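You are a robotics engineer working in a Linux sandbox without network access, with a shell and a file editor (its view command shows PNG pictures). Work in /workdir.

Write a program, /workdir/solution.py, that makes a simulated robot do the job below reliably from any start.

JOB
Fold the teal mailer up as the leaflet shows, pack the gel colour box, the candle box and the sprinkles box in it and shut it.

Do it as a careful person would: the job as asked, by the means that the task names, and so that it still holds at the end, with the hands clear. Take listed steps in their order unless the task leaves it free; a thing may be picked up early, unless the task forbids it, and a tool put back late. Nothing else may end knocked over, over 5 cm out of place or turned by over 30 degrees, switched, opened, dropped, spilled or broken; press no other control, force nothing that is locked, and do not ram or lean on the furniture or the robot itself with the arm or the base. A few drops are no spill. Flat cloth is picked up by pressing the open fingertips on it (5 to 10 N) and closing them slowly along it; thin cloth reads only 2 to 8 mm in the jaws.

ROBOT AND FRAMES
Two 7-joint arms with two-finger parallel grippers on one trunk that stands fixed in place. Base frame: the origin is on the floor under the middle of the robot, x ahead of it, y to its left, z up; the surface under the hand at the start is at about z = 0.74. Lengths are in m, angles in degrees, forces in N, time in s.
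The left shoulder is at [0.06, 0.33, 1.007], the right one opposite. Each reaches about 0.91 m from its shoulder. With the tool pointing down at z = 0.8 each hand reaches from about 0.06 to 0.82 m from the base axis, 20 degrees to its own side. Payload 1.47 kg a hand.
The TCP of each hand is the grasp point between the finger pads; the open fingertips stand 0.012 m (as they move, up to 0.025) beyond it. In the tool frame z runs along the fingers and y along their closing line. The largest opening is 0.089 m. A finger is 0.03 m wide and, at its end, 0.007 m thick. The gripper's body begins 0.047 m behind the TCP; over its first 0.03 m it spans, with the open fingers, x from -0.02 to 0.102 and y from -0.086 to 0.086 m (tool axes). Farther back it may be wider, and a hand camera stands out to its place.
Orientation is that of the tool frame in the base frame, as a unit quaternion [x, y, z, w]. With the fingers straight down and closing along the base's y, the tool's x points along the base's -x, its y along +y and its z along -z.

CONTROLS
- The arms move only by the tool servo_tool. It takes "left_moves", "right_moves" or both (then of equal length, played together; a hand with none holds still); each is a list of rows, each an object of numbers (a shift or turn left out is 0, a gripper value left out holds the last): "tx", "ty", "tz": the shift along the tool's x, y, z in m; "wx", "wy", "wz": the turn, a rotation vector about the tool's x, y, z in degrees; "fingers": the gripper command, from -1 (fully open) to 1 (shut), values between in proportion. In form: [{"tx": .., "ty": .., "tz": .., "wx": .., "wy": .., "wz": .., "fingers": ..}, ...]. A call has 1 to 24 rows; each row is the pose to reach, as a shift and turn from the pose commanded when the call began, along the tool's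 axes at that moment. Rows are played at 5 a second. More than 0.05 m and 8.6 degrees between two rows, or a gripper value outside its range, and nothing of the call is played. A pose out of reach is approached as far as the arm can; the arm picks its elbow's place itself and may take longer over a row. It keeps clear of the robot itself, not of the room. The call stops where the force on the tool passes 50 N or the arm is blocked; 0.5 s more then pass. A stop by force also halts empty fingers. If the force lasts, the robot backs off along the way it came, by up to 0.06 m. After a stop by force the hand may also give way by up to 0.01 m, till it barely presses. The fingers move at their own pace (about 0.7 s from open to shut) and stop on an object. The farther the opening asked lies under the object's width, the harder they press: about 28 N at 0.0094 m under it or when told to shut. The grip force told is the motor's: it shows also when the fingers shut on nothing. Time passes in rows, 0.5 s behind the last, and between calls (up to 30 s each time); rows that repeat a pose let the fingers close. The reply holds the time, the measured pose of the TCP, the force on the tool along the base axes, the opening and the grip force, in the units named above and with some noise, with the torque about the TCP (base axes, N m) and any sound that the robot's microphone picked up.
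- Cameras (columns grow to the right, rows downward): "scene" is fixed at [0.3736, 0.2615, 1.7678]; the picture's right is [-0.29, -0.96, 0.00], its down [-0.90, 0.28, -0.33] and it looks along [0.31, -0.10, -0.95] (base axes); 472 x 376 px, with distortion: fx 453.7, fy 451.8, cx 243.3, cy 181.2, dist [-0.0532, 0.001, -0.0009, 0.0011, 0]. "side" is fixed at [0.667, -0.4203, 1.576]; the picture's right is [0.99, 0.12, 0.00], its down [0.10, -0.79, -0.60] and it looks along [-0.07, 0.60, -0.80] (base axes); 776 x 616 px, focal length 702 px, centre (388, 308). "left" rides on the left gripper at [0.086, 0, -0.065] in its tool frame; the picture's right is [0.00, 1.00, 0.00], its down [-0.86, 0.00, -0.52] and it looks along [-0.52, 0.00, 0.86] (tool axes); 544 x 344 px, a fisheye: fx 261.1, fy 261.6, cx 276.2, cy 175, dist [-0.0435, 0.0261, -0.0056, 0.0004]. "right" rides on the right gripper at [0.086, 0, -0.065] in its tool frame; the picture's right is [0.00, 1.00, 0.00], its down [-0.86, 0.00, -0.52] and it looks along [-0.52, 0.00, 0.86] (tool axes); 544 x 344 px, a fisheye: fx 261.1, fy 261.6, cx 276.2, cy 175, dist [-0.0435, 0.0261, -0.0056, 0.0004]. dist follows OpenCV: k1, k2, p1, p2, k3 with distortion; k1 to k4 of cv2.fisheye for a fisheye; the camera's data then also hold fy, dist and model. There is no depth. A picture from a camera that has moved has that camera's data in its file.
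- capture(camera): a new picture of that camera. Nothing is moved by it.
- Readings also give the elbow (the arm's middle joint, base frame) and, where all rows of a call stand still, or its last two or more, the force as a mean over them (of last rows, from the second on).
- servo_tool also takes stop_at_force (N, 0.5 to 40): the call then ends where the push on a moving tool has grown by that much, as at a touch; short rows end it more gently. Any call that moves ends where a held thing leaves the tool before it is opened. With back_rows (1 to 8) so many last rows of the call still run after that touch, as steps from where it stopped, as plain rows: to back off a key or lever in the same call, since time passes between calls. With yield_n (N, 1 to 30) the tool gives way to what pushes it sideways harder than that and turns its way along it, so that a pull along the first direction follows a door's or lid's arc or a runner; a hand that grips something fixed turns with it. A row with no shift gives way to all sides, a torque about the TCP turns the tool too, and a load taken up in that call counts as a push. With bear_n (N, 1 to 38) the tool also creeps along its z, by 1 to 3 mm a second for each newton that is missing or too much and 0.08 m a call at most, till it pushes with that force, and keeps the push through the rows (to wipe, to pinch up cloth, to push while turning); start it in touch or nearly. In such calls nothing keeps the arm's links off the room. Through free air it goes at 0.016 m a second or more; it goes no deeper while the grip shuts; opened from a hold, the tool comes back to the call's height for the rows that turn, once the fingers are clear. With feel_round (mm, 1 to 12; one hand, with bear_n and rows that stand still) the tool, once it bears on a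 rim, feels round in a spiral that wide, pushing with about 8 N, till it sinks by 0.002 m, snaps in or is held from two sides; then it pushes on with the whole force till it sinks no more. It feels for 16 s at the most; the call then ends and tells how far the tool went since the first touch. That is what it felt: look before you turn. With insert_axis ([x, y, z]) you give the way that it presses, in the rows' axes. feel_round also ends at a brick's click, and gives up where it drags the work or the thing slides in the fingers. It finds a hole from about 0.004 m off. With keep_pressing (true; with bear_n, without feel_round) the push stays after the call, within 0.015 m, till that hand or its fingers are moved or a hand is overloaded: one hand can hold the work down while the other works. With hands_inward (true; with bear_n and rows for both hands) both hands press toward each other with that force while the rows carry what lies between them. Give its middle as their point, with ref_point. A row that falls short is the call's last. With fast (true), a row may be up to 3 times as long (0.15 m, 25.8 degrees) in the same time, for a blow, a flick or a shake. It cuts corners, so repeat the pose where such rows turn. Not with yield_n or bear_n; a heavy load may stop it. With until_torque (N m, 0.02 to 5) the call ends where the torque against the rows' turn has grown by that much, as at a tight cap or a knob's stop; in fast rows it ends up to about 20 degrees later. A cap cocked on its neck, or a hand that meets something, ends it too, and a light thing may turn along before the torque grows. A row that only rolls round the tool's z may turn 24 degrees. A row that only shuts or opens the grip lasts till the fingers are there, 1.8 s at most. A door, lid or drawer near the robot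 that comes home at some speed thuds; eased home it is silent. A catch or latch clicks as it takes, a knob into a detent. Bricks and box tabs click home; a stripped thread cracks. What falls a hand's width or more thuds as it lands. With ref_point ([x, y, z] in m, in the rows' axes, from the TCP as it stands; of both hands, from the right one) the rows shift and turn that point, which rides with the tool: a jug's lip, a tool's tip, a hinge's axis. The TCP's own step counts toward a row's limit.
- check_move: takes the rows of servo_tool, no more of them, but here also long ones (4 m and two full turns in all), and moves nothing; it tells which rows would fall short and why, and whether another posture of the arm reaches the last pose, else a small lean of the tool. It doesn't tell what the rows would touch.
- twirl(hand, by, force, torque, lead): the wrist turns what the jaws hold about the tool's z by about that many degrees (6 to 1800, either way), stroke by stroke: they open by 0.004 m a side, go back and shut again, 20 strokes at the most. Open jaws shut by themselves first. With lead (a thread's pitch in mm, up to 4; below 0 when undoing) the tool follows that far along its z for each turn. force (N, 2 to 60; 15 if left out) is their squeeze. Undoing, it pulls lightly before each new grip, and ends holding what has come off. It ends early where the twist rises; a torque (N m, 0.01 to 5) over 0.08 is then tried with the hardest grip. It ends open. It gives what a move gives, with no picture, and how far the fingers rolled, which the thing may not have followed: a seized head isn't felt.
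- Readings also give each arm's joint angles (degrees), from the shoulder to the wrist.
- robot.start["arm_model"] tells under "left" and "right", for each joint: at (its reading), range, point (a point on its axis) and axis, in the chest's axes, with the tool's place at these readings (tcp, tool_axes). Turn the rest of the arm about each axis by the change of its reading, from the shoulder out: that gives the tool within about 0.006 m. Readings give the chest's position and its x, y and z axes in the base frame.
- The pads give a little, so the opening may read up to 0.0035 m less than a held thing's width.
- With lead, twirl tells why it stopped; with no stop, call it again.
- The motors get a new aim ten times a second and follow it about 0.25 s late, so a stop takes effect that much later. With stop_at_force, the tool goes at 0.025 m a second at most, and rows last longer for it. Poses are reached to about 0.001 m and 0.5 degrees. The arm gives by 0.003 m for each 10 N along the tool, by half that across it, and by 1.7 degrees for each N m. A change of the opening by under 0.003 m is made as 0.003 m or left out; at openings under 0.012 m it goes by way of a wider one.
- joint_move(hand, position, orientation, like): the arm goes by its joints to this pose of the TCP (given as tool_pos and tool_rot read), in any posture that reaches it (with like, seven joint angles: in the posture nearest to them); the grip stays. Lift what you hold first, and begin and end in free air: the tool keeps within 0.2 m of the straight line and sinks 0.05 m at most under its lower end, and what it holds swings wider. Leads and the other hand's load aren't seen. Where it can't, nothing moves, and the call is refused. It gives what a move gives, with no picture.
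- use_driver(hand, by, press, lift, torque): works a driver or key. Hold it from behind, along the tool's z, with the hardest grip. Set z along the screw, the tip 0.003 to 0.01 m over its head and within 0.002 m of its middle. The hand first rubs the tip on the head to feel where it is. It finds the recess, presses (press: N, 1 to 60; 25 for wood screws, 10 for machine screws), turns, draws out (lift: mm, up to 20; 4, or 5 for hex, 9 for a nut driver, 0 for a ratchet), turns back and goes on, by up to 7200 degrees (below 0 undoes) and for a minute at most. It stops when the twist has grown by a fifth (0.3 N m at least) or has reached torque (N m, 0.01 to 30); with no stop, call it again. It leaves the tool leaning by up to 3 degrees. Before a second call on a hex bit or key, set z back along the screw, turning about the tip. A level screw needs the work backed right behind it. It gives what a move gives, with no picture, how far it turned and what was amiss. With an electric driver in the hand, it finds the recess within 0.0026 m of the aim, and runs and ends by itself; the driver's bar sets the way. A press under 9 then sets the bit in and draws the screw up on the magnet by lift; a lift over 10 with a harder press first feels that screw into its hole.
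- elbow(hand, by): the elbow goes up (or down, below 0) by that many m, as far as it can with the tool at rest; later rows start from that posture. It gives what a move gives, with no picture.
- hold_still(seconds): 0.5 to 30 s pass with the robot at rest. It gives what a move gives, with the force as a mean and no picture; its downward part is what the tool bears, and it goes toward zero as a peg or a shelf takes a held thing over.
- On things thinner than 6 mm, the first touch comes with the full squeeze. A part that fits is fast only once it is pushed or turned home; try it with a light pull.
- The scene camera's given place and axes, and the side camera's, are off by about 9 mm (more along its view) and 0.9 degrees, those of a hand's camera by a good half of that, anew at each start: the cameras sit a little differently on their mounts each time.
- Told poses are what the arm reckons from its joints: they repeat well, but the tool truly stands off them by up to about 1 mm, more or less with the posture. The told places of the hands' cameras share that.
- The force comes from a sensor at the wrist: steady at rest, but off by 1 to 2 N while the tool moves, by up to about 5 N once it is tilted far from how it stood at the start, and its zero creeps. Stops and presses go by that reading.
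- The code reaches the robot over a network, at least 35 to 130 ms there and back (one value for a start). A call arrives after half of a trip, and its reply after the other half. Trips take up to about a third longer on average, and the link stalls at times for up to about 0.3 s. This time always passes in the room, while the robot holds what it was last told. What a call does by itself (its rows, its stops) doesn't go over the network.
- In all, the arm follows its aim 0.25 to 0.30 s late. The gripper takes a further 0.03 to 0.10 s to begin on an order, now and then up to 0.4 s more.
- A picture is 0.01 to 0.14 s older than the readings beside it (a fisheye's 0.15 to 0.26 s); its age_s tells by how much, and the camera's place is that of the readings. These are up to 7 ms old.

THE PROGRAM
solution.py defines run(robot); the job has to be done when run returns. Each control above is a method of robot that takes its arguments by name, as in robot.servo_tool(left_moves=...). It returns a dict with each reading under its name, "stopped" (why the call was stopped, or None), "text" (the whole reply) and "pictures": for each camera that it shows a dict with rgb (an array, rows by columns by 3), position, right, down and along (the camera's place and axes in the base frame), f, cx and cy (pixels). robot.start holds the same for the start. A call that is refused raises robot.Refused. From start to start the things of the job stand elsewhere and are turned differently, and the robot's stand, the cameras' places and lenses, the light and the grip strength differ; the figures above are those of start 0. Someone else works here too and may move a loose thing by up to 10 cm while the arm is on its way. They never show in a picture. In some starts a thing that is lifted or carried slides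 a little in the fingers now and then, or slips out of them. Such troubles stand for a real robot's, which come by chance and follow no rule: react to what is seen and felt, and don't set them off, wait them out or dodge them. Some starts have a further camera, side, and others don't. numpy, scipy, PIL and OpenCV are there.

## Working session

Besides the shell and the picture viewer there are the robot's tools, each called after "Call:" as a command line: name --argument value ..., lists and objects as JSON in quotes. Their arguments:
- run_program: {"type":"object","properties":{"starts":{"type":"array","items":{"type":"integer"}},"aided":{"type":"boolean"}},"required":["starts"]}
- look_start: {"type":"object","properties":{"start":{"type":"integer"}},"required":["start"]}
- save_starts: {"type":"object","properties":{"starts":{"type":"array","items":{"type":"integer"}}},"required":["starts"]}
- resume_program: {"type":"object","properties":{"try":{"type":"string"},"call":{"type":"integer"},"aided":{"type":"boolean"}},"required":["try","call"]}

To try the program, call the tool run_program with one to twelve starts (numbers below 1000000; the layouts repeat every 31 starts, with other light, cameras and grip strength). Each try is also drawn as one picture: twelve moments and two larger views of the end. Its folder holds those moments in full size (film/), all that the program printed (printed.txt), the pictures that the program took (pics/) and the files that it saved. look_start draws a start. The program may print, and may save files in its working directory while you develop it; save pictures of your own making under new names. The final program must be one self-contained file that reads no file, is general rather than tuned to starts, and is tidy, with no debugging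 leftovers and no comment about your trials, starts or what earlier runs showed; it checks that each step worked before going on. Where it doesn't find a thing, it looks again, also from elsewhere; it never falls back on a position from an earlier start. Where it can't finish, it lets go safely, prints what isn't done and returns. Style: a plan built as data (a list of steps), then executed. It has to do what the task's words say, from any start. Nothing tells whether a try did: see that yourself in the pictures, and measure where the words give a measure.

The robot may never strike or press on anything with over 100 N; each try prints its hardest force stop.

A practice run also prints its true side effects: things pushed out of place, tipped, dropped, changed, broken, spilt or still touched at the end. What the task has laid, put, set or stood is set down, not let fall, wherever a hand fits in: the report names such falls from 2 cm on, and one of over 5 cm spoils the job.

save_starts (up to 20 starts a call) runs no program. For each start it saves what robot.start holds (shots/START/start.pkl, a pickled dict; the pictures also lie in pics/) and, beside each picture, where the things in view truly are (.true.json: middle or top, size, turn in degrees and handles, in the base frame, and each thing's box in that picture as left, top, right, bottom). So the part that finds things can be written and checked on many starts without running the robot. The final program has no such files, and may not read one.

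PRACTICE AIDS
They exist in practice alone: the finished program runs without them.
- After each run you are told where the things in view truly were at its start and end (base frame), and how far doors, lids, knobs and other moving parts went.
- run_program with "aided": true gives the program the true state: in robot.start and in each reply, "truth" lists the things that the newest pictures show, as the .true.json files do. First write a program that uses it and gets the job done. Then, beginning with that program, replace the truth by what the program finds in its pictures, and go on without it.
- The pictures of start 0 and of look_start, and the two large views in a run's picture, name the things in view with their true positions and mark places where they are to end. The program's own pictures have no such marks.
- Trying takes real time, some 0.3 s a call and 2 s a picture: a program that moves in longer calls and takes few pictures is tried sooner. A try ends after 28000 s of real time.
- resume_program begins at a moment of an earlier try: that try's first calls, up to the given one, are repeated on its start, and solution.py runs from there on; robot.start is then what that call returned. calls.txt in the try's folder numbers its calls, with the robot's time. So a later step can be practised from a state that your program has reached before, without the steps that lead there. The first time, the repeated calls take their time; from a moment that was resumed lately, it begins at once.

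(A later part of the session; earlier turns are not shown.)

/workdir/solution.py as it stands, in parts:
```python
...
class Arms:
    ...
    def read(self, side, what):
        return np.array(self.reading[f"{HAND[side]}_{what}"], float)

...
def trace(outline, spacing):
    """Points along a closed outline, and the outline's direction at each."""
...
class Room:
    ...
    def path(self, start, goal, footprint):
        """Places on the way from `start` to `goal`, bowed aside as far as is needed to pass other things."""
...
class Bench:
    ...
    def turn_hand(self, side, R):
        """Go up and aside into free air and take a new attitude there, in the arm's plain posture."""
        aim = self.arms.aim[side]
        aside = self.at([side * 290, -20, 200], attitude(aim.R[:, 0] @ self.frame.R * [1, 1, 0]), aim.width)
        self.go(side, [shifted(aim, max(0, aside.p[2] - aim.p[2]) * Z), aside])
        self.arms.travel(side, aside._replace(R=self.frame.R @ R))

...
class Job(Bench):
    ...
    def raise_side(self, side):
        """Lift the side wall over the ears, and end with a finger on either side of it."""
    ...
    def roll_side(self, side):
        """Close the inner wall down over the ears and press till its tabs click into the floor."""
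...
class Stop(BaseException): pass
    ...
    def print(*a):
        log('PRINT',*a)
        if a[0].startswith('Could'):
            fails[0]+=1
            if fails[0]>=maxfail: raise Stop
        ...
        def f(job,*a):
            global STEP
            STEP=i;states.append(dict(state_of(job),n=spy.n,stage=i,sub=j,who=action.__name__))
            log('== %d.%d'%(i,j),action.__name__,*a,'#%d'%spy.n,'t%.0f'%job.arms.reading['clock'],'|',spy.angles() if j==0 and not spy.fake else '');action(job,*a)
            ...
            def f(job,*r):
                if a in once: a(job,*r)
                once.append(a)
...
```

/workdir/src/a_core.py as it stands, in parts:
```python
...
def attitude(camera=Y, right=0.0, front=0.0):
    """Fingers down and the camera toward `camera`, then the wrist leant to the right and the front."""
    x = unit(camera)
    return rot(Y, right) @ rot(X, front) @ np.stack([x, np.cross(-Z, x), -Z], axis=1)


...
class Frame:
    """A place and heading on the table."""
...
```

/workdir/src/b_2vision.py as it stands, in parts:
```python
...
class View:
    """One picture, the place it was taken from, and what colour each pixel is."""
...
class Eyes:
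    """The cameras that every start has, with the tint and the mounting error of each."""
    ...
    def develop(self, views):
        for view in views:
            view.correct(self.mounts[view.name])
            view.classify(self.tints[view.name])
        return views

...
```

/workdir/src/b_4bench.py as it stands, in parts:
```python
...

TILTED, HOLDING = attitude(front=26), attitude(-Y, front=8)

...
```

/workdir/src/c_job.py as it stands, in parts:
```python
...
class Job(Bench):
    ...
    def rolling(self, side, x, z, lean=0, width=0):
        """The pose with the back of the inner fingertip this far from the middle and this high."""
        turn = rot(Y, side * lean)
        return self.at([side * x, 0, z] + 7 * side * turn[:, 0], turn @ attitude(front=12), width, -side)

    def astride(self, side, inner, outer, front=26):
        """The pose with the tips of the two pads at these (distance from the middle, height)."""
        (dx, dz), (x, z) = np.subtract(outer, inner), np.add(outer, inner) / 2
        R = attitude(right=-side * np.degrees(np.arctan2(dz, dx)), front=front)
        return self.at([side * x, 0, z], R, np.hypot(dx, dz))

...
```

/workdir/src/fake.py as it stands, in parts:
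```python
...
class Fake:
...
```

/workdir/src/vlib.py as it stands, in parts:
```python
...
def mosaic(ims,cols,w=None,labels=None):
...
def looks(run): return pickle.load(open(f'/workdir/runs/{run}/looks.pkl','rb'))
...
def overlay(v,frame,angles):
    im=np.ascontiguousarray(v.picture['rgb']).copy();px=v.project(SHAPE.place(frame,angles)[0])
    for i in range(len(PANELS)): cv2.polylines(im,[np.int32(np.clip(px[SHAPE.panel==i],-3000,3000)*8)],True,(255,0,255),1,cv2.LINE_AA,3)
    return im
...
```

```bash
cd /workdir/src; ./lg 047_start10 404 425 150 | sed 's/ gel=[^ ]*//; s/ can=[^ ]*//; s/ spr=[^ ]*//' | grep -v turn_hand; ./lg 047_start19 470 483 150| sed 's/ gel=[^ ]*//; s/ can=[^ ]*//; s/ spr=[^ ]*//'; ./lg 047_start1 436 448 150| sed 's/ gel=[^ ]*//; s/ can=[^ ]*//; s/ spr=[^ ]*//'
```

```text
#404 t675 tuck:5 m483,130,741/-91/0 l=52 L 0,0,2 R -1,-1,0
look #407 tuck ag 0.97 0.8s err -0.2,-0.9,-0.0 flap=86(84) wi-=85(92) wi+=76(93)
#408 t679 tuck:9 m482,130,741/-90/0 L 1,1,2 R -1,-1,0
#409 t680 tuck:10 m488,131,741/-88/0 l=54 tf=106 L 0,1,1 R -2,-3,1
#410 t684 tuck:12 m487,132,741/-88/0 l=74 tf=102 L 0,1,2 R -1,-1,0
#411 t687 tuck:14 L 0,1,1 R -1,-2,0
== 13.2 press_home #411 t687 | 
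#412 t689 press_home:1 l=79 tf=99 L 0,0,8 R -1,-2,0
#413 t690 bear_down:2 l=80 rlw=94 tf=98 L -3,-6,38 R -1,-2,0
#414 t692 press_harder:3 bw=90 rlw=95 L -2,-3,23 R -1,-2,0
#415 t693 press_harder:3 L -1,-3,20 R -1,-2,0
#416 t695 press_harder:3 rlw=96 L -1,-1,16 R -1,-2,0
#417 t698 press_home:3 m484,133,741/-88/0 l=75 rlw=94 tf=100 L 0,0,0 R -1,-2,0
== 13.3 inspect #417 t698 | 
look #424 take_stock ag 0.92 0.9s err 0.1,-3.2,-0.2 wa-=92(90) wa+=87(90) lid=86(75) flap=92(100) wi-=85(92) wi+=76(94)
#470 t788 tuck:5 tf=84 L 0,1,3 R 0,1,1
look #473 tuck ag 0.99 0.6s err 0.2,-0.3,0.2 flap=85(84)
#474 t791 tuck:9 m480,132,741/-89/0 L 1,1,2 R 0,1,2
#475 t793 tuck:10 m484,132,741/-87/0 l=53 tf=113 L 0,2,2 R 0,-1,2
#476 t796 tuck:12 l=72 tf=104 L 1,4,3 R 0,0,1
#477 t800 tuck:14 m483,132,741/-87/0 l=73 tf=102 L 0,1,1 R 1,1,1
== 13.2 press_home #477 t800 | 
#478 t801 press_home:1 l=79 tf=98 L 0,2,5 R 0,1,2
#479 t803 bear_down:2 l=80 L -3,-3,34 R 0,1,2
#480 t804 press_harder:3 L -1,-3,23 R 0,1,2
#481 t805 press_harder:3 L -1,-1,19 R 0,1,1
#482 t807 press_harder:3 L 0,0,17 R 0,1,1
#483 t809 press_home:3 m479,133,741/-87/0 l=64 tf=104 L 0,1,0 R 1,1,1
== 13.3 inspect #483 t809 | 
#436 t726 tuck:5 l=56 tf=84 L 0,1,1 R -1,-1,-1
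look #439 tuck ag 0.99 0.9s err -0.1,0.9,0.1 flap=84(84)
#440 t730 tuck:9 m480,130,741/-91/0 l=55 L 0,0,1 R -2,-1,-1
#441 t732 tuck:10 m485,130,741/-89/0 l=57 tf=112 L 0,0,0 R -1,-2,1
#442 t735 tuck:12 m485,131,741/-89/0 l=74 tf=102 L -1,2,2 R -1,-1,-1
#443 t738 tuck:14 m484,131,741/-89/0 tf=101 L 0,0,0 R -1,0,-1
== 13.2 press_home #443 t738 | 
#444 t739 press_home:1 l=82 tf=97 L 0,1,1 R -1,0,-1
#445 t741 bear_down:2 fw=89 l=91 tf=89 L 1,3,8 R -1,0,-1
#446 t742 press_harder:3 L 0,1,11 R -1,0,-1
#447 t743 press_harder:3 L 1,1,12 R -1,0,-1
#448 t745 press_home:3 L 0,0,0 R -1,0,-1
== 13.3 inspect #448 t745 | 
```

```bash
cd /workdir/src; awk '/== 8.1/,/== 11.1/' ../runs/047_start10/log.txt | grep -v -E 'pick|find' | sed 's/  */ /g; s/ L [^ ]*//' | cut -c1-110
```

```text
== 8.1 put_in gel colour box -1 #274 t457 | 
#275 t462 put_in:9 gel=480,152,834/0/0 R -1,-1,0
look #278 put_in ag 0.98 0.3s err 0.0,-1.8,-0.1
look #279 right gel foot 86.5 None 
#280 t465 put_in:15 gel=484,152,782/-1/0 R 0,-1,0
#281 t468 put_in:16 gel=484,152,752/-1/0 R 0,-1,0 stopped in row 13 (right hand): the force on the tool change
#282 t470 put_in:17 R 0,-1,0
#283 t472 put_in:18 R 0,-1,0
== 8.2 push_aside gel colour box -1 #283 t472 | 
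#284 t473 seen_in_tray:3 R 0,-1,0
look #285 right gel foot 3.0 485,154,-1 err 1.1,0.8,0.0
#286 t476 push_aside:5 R 0,-1,0
#287 t478 push_aside:6 R 0,-1,0
#288 t480 push_aside:7 gel=484,196,752/0/0 R 0,-1,0
#289 t482 push_aside:8 R 0,-1,0
look #292 right can foot 8.0 423,-293,92 err -1.4,-1.8,-1.4
look #294 right can foot 8.0 423,-289,93 err -1.1,1.5,-0.3
look #296 right can foot 8.0 423,-290,92 err -1.0,1.2,-0.5
== 9.1 put_in candle box 1 #299 t495 | 
#300 t499 put_in:9 can=480,104,836/0/0 R 0,-1,0
look #303 put_in ag 0.97 0.4s err 0.1,-1.9,-0.3
look #304 right can foot 86.5 481,107,1 err 0.1,1.6,0.9
#305 t502 put_in:15 can=484,106,786/0/1 R 0,-1,0
#306 t505 put_in:16 can=484,106,752/0/0 R 0,-1,1 stopped in row 13 (right hand): the force on the tool changed
#307 t507 put_in:17 can=484,106,752/-1/0 R 0,-1,0
#308 t508 put_in:18 R 0,-1,0
== 9.2 push_aside candle box 1 #308 t508 | 
#309 t510 seen_in_tray:3 R 0,-1,0
look #310 right can foot 3.0 486,105,0 err 1.6,-1.0,1.2
#311 t512 push_aside:5 R 0,-1,0
#312 t514 push_aside:6 R 0,-1,0
#313 t516 push_aside:7 can=484,62,752/0/0 R 0,-1,0
#314 t518 push_aside:8 R 0,-1,0
look #317 right spr foot 8.0 516,-292,85 err -0.2,-1.5,-0.7
look #319 right spr foot 8.0 515,-290,86 err -0.7,1.2,-0.4
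look #321 right spr foot 8.0 515,-290,86 err -0.8,0.7,-0.2
== 10.1 put_in sprinkles box 0 #324 t529 | 
#325 t534 put_in:9 spr=480,128,836/0/0 R 0,-1,0
look #328 put_in ag 0.98 0.5s err -0.0,-2.0,-0.4
look #329 right spr foot 86.5 480,130,-0 err -0.7,1.2,-0.4
#330 t536 put_in:15 spr=484,130,784/0/0 R 0,-1,0
#331 t539 put_in:16 spr=486,130,752/0/0 R -1,-1,0 stopped in row 13 (right hand): the force on the tool change
#332 t541 put_in:17 gel=484,198,752/0/0 R 0,-1,1
#333 t542 put_in:18 R 0,-1,0
== 10.2 seen_in_tray sprinkles box #333 t542 | 
#334 t544 seen_in_tray:3 R 0,-1,0
look #335 right spr foot 3.0 486,130,-0 err 0.1,-0.1,-0.2
== 11.0 set_tray #335 t544 | bw=89 fw=89 lbe=90 lfe=90 liw=99 low=90 lwt=81 l=-12 rbe=90 rfe=90 riw=101 row=90
#336 t547 turn_hand:4 R 0,-1,1
#337 t549 J turn_hand:5 R 0,-1,1
look #340 set_tray ag 0.99 0.6s err -0.3,-1.8,-0.2
== 11.1 pinch_lid #340 t549 | 
```

```bash
cd /workdir/src; sed -n '275,276p' ../runs/047_start7/calls.txt | cut -c1-200; cat > /tmp/rs.py <<'E'
import sys,os
sys.path.insert(0,'/workdir/src');os.chdir('/tmp/fk')
import fake,numpy as np
src=open('/workdir/solution.py').read()
def trial(tray,side,src=src,verbose=False):
    G={};exec(compile(src,'s','exec'),G);f=fake.Fake(0,G);f.arms=lambda:None;f.who=lambda:'';G['require']=lambda c,m:None
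    job=G['Job'](f);job.frame=G['Frame'](*tray);job.look=lambda *a:0;job.press_harder=lambda *a:None
    job.turn_hand(side,G['attitude'](front=12));n=len(f.trace);job.raise_side(side);job.roll_side(side)
    h=G['HAND'][side];Q=np.array([t[2][h] for t in f.trace[n:]]);N=[t[0] for t in f.trace[n:]]
    if verbose:
        for i in range(len(N)):
            if i+1==len(N) or N[i+1]!=N[i]: print(np.int32(Q[i]))
    return Q
if __name__=='__main__': trial((535,240,-104),1,verbose=True)
E
python3 /tmp/rs.py
```

```text
275 434.2 s servo_tool
276 435.7 s servo_tool
[ 41  22  -2 125 -19  26  70]
[  0  39  33 137 -11 -30  52]
[ 34  22   8 126   3   3  54]
[ 51  28  -5 102  -7  36  67]
[  8  40  38 125   4 -23  44]
[ 40  38  15 119  32 -30  37]
[ 97  60 -57  93  35  40  50]
[ 97  61 -57  93  35  40  50]
[ 97  62 -56  93  36  39  50]
```

```bash
cd /workdir/src; cat > /tmp/rs2.py <<'E'
exec(open('/tmp/rs.py').read().split("if __name__")[0])
import builtins;P=print;builtins.print=lambda *a:None
def var(f0,f1,f2,f3):
    s=src.replace("turn @ attitude(front=12), width, -side)",f"turn @ attitude(front={f0}), width, -side)")
    s=s.replace("R = attitude(right=-side * np.degrees(np.arctan2(dz, dx)), front=front)",f"ln=-np.degrees(np.arctan2(dz, dx));R = attitude(right=side*ln, front=np.interp(ln,[0,20,45],[{f3},{f2},{f1}]))")
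    return s.replace("attitude(front=26), attitude(-Y",f"attitude(front={f3}), attitude(-Y")
for v in [(12,26,26,26),(20,20,20,26),(18,22,14,26),(16,22,14,20),(16,20,14,14)]:
    s=var(*v);P(v)
    for yaw in (-103,-96,-110):
        P('  R',yaw,*['%3d/%3d/%3d/%3d'%(abs(Q[:,2]).max(),abs(Q[:,4]).max(),Q[-1,2],Q[-1,5]) for t in [(535,130),(535,210),(535,310),(485,200)] for Q in [trial((*t,yaw),1,s)]])
    P('  L',*['%3d/%3d/%3d/%3d'%(abs(Q[:,2]).max(),abs(Q[:,4]).max(),Q[-1,2],Q[-1,5]) for t in [(540,120,-90),(540,160,-90),(500,120,-90),(540,120,-80)] for Q in [trial(t,-1,s)]])
E
python3 /tmp/rs2.py; for r in 1 19; do ./jl 047_start$r left 1 999 | grep -E 'raise_side|roll' | tail -6 | cut -c1-80; done
```

```text
(12, 26, 26, 26)
  R -103  65/111/ 37/-59  59/ 75/-58/ 36  46/ 36/-46/ 45  45/124/ 25/-61
  R -96  72/102/ 47/-60  57/ 71/-54/ 30  48/ 46/-47/ 41  62/115/ 34/-60
  R -110  47/123/ 25/-58  56/ 45/-55/ 38  35/ 19/-32/ 49  44/ 39/-41/ 31
  L  42/ 95/-15/ -7  38/ 89/ -1/-10  35/122/-15/ -8  41/142/-13/-15
(20, 20, 20, 26)
  R -103  35/ 67/ 10/ 32  40/ 69/ 15/ 42  34/ 58/ 13/ 52  73/175/  7/ 37
  R -96  34/ 46/-30/ 15  18/ 38/-17/ 26   9/ 30/ -9/ 40  30/ 64/ 14/ 35
  R -110  56/178/  4/ 35  59/168/  9/ 44  58/ 76/ 12/ 58  30/170/  2/ 40
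  L  63/ 68/-19/ -8  44/ 72/ -8/-10  59/ 85/-14/-12 129/104/129/  4
(18, 22, 14, 26)
  R -103  24/ 49/  1/ 29  21/ 47/  7/ 39  22/ 35/  2/ 49  52/ 65/ 15/ 40
  R -96  52/ 37/-33/ 15  36/ 32/-26/ 24  20/ 26/-16/ 39  15/ 41/ -9/ 27
  R -110  58/ 66/ 15/ 38  56/ 64/ 13/ 46  48/ 57/ 11/ 57  63/173/  8/ 42
  L  55/ 79/-24/ -8  41/ 77/-13/-10  52/ 89/-29/-11  89/ 42/-46/ -5
(16, 22, 14, 20)
  R -103  41/ 36/-31/ 24  18/ 31/-18/ 33  11/ 24/ -7/ 48  32/ 52/  9/ 37
  R -96  60/ 32/-31/ 21  47/ 26/-28/ 29  29/ 22/-19/ 43  40/ 33/-30/ 26
  R -110  34/ 54/ 10/ 35  46/ 56/ 13/ 44  41/ 47/  9/ 56  58/173/  9/ 41
  L  47/ 82/-14/  2  38/ 78/-10/  0  44/ 90/-19/  0  73/102/-23/  4
(16, 20, 14, 14)
  R -103  41/ 36/-21/ 29  15/ 31/ -8/ 38   7/ 24/  0/ 52  30/ 52/ 19/ 40
  R -96  60/ 29/-22/ 27  47/ 26/-20/ 35  29/ 22/-12/ 49  40/ 33/-20/ 31
  R -110  33/ 54/ 19/ 38  44/ 57/ 20/ 46  39/ 47/ 15/ 58  57/173/ 17/ 42
  L  46/ 77/ -1/ 12  37/ 74/  0/ 11  44/ 85/  2/ 10  72/ 94/ -3/ 13
263 raise_side:8 -33 12 30 135 41 30 -36 | 165 367 1283
264 raise_side:8 -18 6 26 137 8 26 1 | 139 331 1294
265 raise_side:8 -42 22 38 131 61 40 -53 | 190 403 1265
266 raise_side:9 -42 17 46 139 94 27 -77 | 175 383 1276
270 roll_side:2 52 18 -28 143 47 -4 -21 | 162 239 1271
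272 roll_side:6 42 19 -17 143 49 -7 -23 | 178 246 1267
266 raise_side:8 -46 28 32 128 52 42 -57 | 201 439 1244
267 raise_side:8 -34 12 32 135 41 29 -36 | 163 366 1284
268 raise_side:8 -19 5 27 137 8 25 1 | 137 331 1295
269 raise_side:8 -40 21 36 131 62 41 -54 | 190 399 1265
270 raise_side:9 -39 16 44 139 95 27 -77 | 175 377 1278
274 roll_side:2 -15 29 47 129 96 -31 -81 | 237 339 1245
```

```bash
cd /workdir/src; sed -i 's/^for v in .*/for v in [(18,22,18,22),(18,22,16,20),(17,21,17,21)]:/; s/for yaw in (-103,-96,-110)/for yaw in (-104,-100)/; s/\[(540,120,-90),(540,160,-90),(500,120,-90),(540,120,-80)\]/[(580,120,-90),(580,160,-90),(560,120,-90),(580,120,-100),(600,120,-100)]/; s/\[(535,130),(535,210),(535,310),(485,200)\]/[(535,130),(535,210),(535,310),(505,200),(560,210)]/' /tmp/rs2.py; python3 /tmp/rs2.py
```

```text
(18, 22, 18, 22)
  R -104  28/ 51/  1/ 29  29/ 50/  7/ 39  28/ 39/  4/ 51  43/ 62/ 10/ 38   9/ 34/ -7/ 36
  R -100  33/ 41/-30/ 20  17/ 35/-17/ 30   8/ 27/ -8/ 45  20/ 47/  2/ 33  26/ 31/-22/ 31
  L  56/ 69/-15/  1  46/ 68/-10/  0  56/ 74/-17/  0  39/ 59/ -3/  2  38/ 56/ -3/  4
(18, 22, 16, 20)
  R -104  28/ 51/ 12/ 33  29/ 50/ 13/ 41  28/ 39/  8/ 52  43/ 62/ 16/ 40   9/ 34/ -1/ 38
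  R -100  33/ 41/-22/ 23  12/ 35/-10/ 33   6/ 27/ -4/ 47  20/ 47/ 10/ 36  26/ 31/-17/ 33
  L  56/ 69/-11/  5  46/ 68/ -8/  4  56/ 74/-13/  3  39/ 59/ -2/  6  38/ 56/ -2/  7
(17, 21, 17, 21)
  R -104  19/ 40/-19/ 25  14/ 36/ -2/ 36  20/ 31/  0/ 50  36/ 57/ 10/ 38  15/ 31/-15/ 35
  R -100  46/ 37/-34/ 21  24/ 32/-23/ 30  11/ 25/-11/ 45  13/ 36/-13/ 30  33/ 29/-25/ 31
  L  52/ 68/-13/  3  44/ 67/ -9/  2  52/ 74/-15/  1  37/ 58/ -3/  4  37/ 55/ -3/  6
```

```bash
cd /workdir/src; sed -i 's/^for v in .*/for v in [(19,19,19,19),(17,20,20,20),(18,20,20,20)]:/; s/for yaw in (-104,-100)/for yaw in (-105,-102)/; s/(580,120,-90),(580,160,-90),(560,120,-90),(580,120,-100),(600,120,-100)/(555,120,-98),(555,160,-98),(510,120,-98),(555,120,-105)/' /tmp/rs2.py; python3 /tmp/rs2.py
cat >> vlib.py <<'E'
def pic(run,n,name):
    p=json.load(open(f'/workdir/runs/{run}/pics/{n:03d}_{name}.json'));p['rgb']=cv2.imread(f'/workdir/runs/{run}/pics/{n:03d}_{name}.png')[...,::-1].copy();return p
def views_of(run,L):
    e=Eyes(None);e.mounts,e.tints=L['mounts'],L['tints']
    return e.develop([View(c,pic(run,L['n']-2+i,c)) for i,c in enumerate(Eyes.CAMERAS)])
def look_at(run,n):
    L=[l for l in looks(run) if l['n']==n][0];return L,views_of(run,L)
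E
cat ../runs/047_start7/pics/054_right.json | cut -c1-400 | tr -d '\n ' | cut -c1-500
```

```text
(19, 19, 19, 19)
  R -105  37/ 63/ 18/ 35  42/ 68/ 20/ 44  36/ 58/ 17/ 56  58/ 73/ 17/ 41  27/ 57/ 18/ 44
  R -102  29/ 54/ 16/ 33  24/ 55/ 17/ 41  19/ 42/ 11/ 52  42/ 69/ 19/ 40   9/ 35/  1/ 38
  L  40/ 60/ -5/  5  33/ 58/ -1/  4  34/ 69/ -7/  1  32/ 53/  0/  6
(17, 20, 20, 20)
  R -105  22/ 41/-15/ 26  23/ 43/  0/ 38  23/ 36/  2/ 51  40/ 59/  6/ 37  12/ 31/-12/ 36
  R -102  35/ 39/-34/ 23  18/ 33/-18/ 32   8/ 26/ -7/ 47  21/ 46/ -1/ 34  23/ 30/-23/ 33
  L  38/ 63/ -7/  3  32/ 61/ -2/  2  34/ 72/ -9/  0  31/ 56/  0/  4
(18, 20, 20, 20)
  R -105  29/ 56/  4/ 31  34/ 55/ 11/ 41  29/ 46/  9/ 53  50/ 63/ 10/ 39  14/ 38/  0/ 39
  R -102  19/ 43/-18/ 24  12/ 36/ -3/ 35  13/ 30/  0/ 49  33/ 58/ 10/ 37  14/ 33/-14/ 34
  L  39/ 62/ -6/  3  33/ 60/ -2/  2  35/ 71/ -9/  0  32/ 55/  0/  4cat: ../runs/047_start7/pics/054_right.json: No such file or directory
```

```bash
cd /workdir/src; ls ../runs/047_start7/pics | grep png | tr '\n' ' ' | cut -c1-700; ls ../runs/047_start7/pics | wc -l;  ls ../runs/047_start19/pics | wc -l; ls ../runs/047_start19/pics | tail -2; grep -c capture ../runs/047_start19/calls.txt; sed -n '50,55p' ../runs/047_start7/calls.txt
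```

```text
000_left.png 000_right.png 000_scene.png 000_side.png 003_scene.png 004_left.png 005_right.png 009_scene.png 010_left.png 011_right.png 014_scene.png 015_left.png 016_right.png 022_scene.png 023_left.png 024_right.png 027_scene.png 028_left.png 029_right.png 038_scene.png 039_left.png 040_right.png 045_scene.png 046_left.png 047_right.png 049_scene.png 050_left.png 051_right.png 059_scene.png 060_left.png 061_right.png 078_scene.png 079_left.png 080_right.png 089_scene.png 090_left.png 091_right.png 097_scene.png 098_left.png 099_right.png 101_scene.png 102_left.png 103_right.png 110_scene.png 111_left.png 112_right.png 127_scene.png 128_left.png 129_right.png 137_scene.png 138_left.png 139_
244
406
576_scene.json
576_scene.png
199
50 68.0 s servo_tool
51 71.4 s servo_tool
52 71.8 s capture
53 71.9 s capture
54 72.0 s capture
55 74.8 s servo_tool
```

```bash
cd /workdir/src; cat >> vlib.py <<'E'
def pic(run,n,name):
    d=f'/workdir/runs/{run}/';caps=[int(l.split()[0]) for l in open(d+'calls.txt') if 'capture' in l]
    fs=[f for f in sorted(glob.glob(d+'pics/*.png')) if '/000_' not in f];f=fs[caps.index(n)-len(caps)];assert name in f,f
    p=json.load(open(f[:-3]+'json'));p['rgb']=cv2.imread(f)[...,::-1].copy();return p
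E
cat > /tmp/v.py <<'E'
exec(open('/workdir/src/vlib.py').read())
ims=[]
for run,n in (('047_start7',54),('047_start19',65),('047_start0',147),('047_start19',414)):
    L,V=look_at(run,n);A=L['after'];ims+=[overlay(v,Frame(*A['frame']),A['angles']) for v in V[::-1]]
mosaic(ims,3,430)
E
python3 /tmp/v.py
```

```text
(no output)
```

View /workdir/v/a.png

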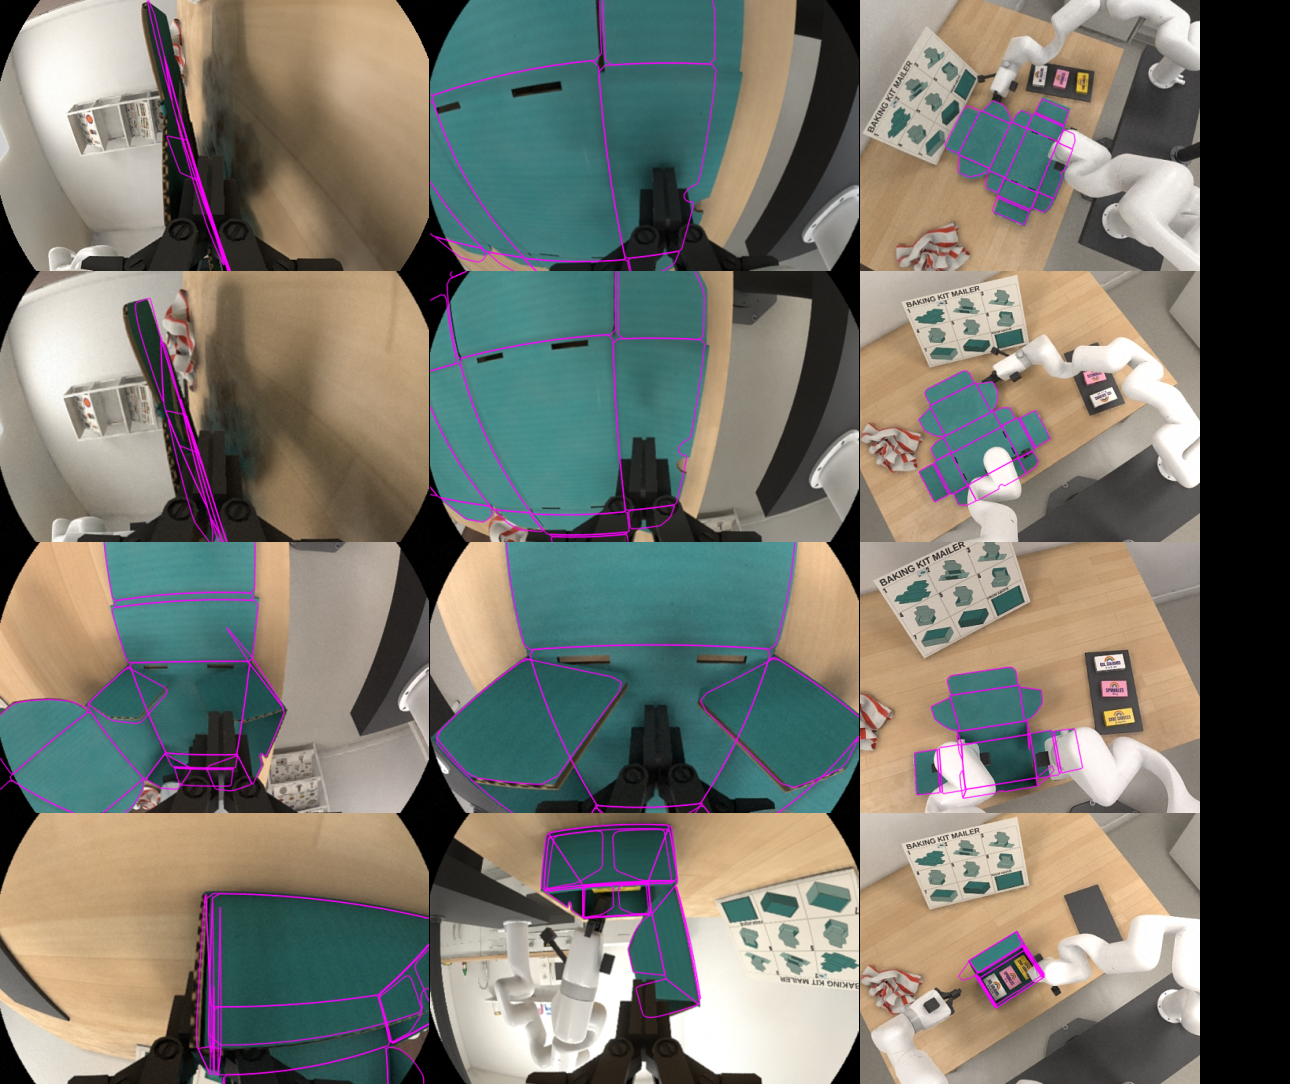

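```bash
cd /workdir/src; for r in 0 7 10 19; do grep -E '^== [2-6]\.0' ../runs/047_start$r/log.txt | grep -o -E ' (bw|fw|l)=[-0-9]*' | tr -d '\n'; echo; done; ./lg 047_start1 80 85;  awk '/== 5.2/,/== 5.3/' ../runs/047_start1/log.txt | sed 's/  */ /g' | cut -c1-120 | head -4; for r in 0 1 10 19; do grep -h 'click' ../runs/047_start$r/log.txt | sed 's/  */ /g' | grep -o -E '^#[0-9]* t[0-9]* [a-z_:0-9]*|L [-0-9,]* R [-0-9,]*' | tr '\n' ' '; echo; done; grep -h stopped ../runs/047*/log.txt | grep -v 'as was asked' | cut -c1-220
```

```text
 bw=72 fw=30 l=-11 bw=62 fw=80 l=-12 bw=63 fw=74 l=-12 bw=63 fw=70 l=-13 bw=63 fw=69 l=-13 bw=88 fw=86 l=-13
 bw=71 fw=30 l=-10 bw=61 fw=80 l=-11 bw=61 fw=73 l=-11 bw=62 fw=70 l=-12
 bw=71 fw=30 l=-10 bw=60 fw=80 l=-10 bw=60 fw=73 l=-12 bw=61 fw=70 l=-12 bw=87 fw=86 l=-12 bw=87 fw=87 l=-12
 bw=71 fw=30 l=-10 bw=59 fw=80 l=-10 bw=58 fw=73 l=-10 bw=60 fw=71 l=-11 bw=87 fw=87 l=-11
#80 t108 raise_back:15 bw=105 l=6 tf=-2 L -1,1,30 R 0,2,0
#81 t110 raise_back:16 bw=104 rlw=2 l=0 tf=0 L -1,1,30 R 1,2,1
#82 t112 raise_back:17 m472,294,741/-96/0 bw=126 l=-25 rlw=5 L -1,-1,30 R -1,12,3
#83 t142 W raise_back:18 m471,294,741/-96/0 bw=127 l=-26 L -1,-4,32 R 1,10,4
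#84 t144 raise_back:19 bw=103 l=-9 rlw=3 L -1,-3,31 R 0,0,-1
#85 t147 raise_back:20 bw=68 rlw=2 L 0,-3,31 R 0,0,-1
look #88 raise_back ag 0.96 0.5s err -2.0,0.8,-0.5 wa+=66(68)
PRINT Could not raise the back wall: the fold ('wall', 1) stands at only 66 degrees
== 5.2 pull_walls_up #204 t370 | 
#205 t375 pull_walls_up:3 L 0,-1,25 R 0,0,0
#206 t377 pull_walls_up:4 bw=88 fw=84 L -1,-1,26 R 0,0,4
#207 t378 pull_walls_up:6 rbe=94 L 0,0,0 R 0,0,4
#228 t395 press_harder:3 L -1,2,16 R -4,3,32 #262 t450 press_harder:3 L 2,3,25 R 0,0,15 
#239 t426 press_harder:3 L -2,0,15 R -3,3,30 #272 t480 roll_side:6 L 1,-6,14 R -1,1,13 
#200 t340 press_harder:3 L 0,1,17 R -4,3,22 #254 t427 press_harder:3 L 0,3,31 R -1,-1,14 
#244 t411 press_harder:3 L 0,1,15 R -4,4,29 #282 t470 press_harder:3 L 1,5,37 R 0,1,14 
PRINT stopped by the harness
#75 t105 raise_back:12 m473,295,744/-95/2 bw=34 l=6 rlw=10 L -1,-1,4 R -1,0,1 stopped in row 4 (left hand): the force on the tool passed its limit at 50 N (the readings are from after the stop); the commanded pose is now
#274 t459 roll_side:2 m538,119,742/-90/0 fw=88 liw=126 lwt=46 L 3,0,-2 R -1,0,0 stopped in row 10 (left hand): the held thing left the tool; the commanded pose is now the measured one
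PRINT stopped by the harness
PRINT stopped by the harness
```

```bash
cd /workdir/src; ./lg 047_start1 73 76 100; python3 - <<'E'
import pickle,numpy as np
for r,a,b in (('1',69,76),('0',69,76)):
  D=pickle.load(open(f'/workdir/runs/047_start{r}/data.pkl','rb'))
  for d in D:
    if a<=d[0]<=b and 'left_force' in d[2]: print(d[0],d[1],d[2]['left_joint angles'],d[2]['left_tool_pos'],d[2]['left_force'][2])
E
```

```text
#73 t102 bear_down:2 m481,291,742/-93/0 bw=15 l=9 rlw=13 L 2,4,18 R 1,-1,-3
#74 t103 press_harder:3 m480,291,741/-93/0 L 0,2,25 R 1,-1,-3
#75 t105 raise_back:12 m473,295,744/-95/2 bw=34 l=6 rlw=10 L -1,-1,4 R -1,0,1 stopped in row 4 (left
#76 t106 raise_back:12 m473,294,741/-95/0 bw=91 low=2 l=8 rlw=4 L 0,1,29 R 0,1,-1
look #79 raise_back ag 0.93 0.5s err -0.4,1.3,0.0 wa+=90(91)
69 approach:3 [19.7, 2.2, -8.1, 150.8, 12.6, 20.9, -92.7] [0.4419, 0.2488, 0.7905] 0.3
73 bear_down:2 [19.2, 6.4, -6.3, 151.8, 17.9, 14.3, -97.5] [0.4429, 0.2488, 0.7688] 18.4
74 press_harder:3 [19.5, 6.4, -6.5, 151.9, 17.5, 14.0, -97.0] [0.4428, 0.2488, 0.7687] 25.3
75 raise_back:12 [19.9, 5.9, -7.0, 152.1, 15.9, 14.0, -95.4] [0.4426, 0.2491, 0.7706] 3.5
76 raise_back:12 [19.5, 6.5, -6.5, 151.9, 17.4, 13.8, -97.2] [0.4433, 0.2492, 0.7684] 29.1
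72 bear_down:2 [0.1, 4.7, 5.6, 153.9, 17.4, 14.6, -109.3] [0.4362, 0.2942, 0.7683] 18.8
73 press_harder:3 [0.3, 4.7, 5.4, 154.0, 16.9, 14.4, -108.8] [0.4361, 0.2941, 0.7682] 23.1
74 raise_back:12 [0.4, 4.6, 5.3, 154.1, 16.6, 14.5, -108.5] [0.4352, 0.2946, 0.7681] 24.7
```

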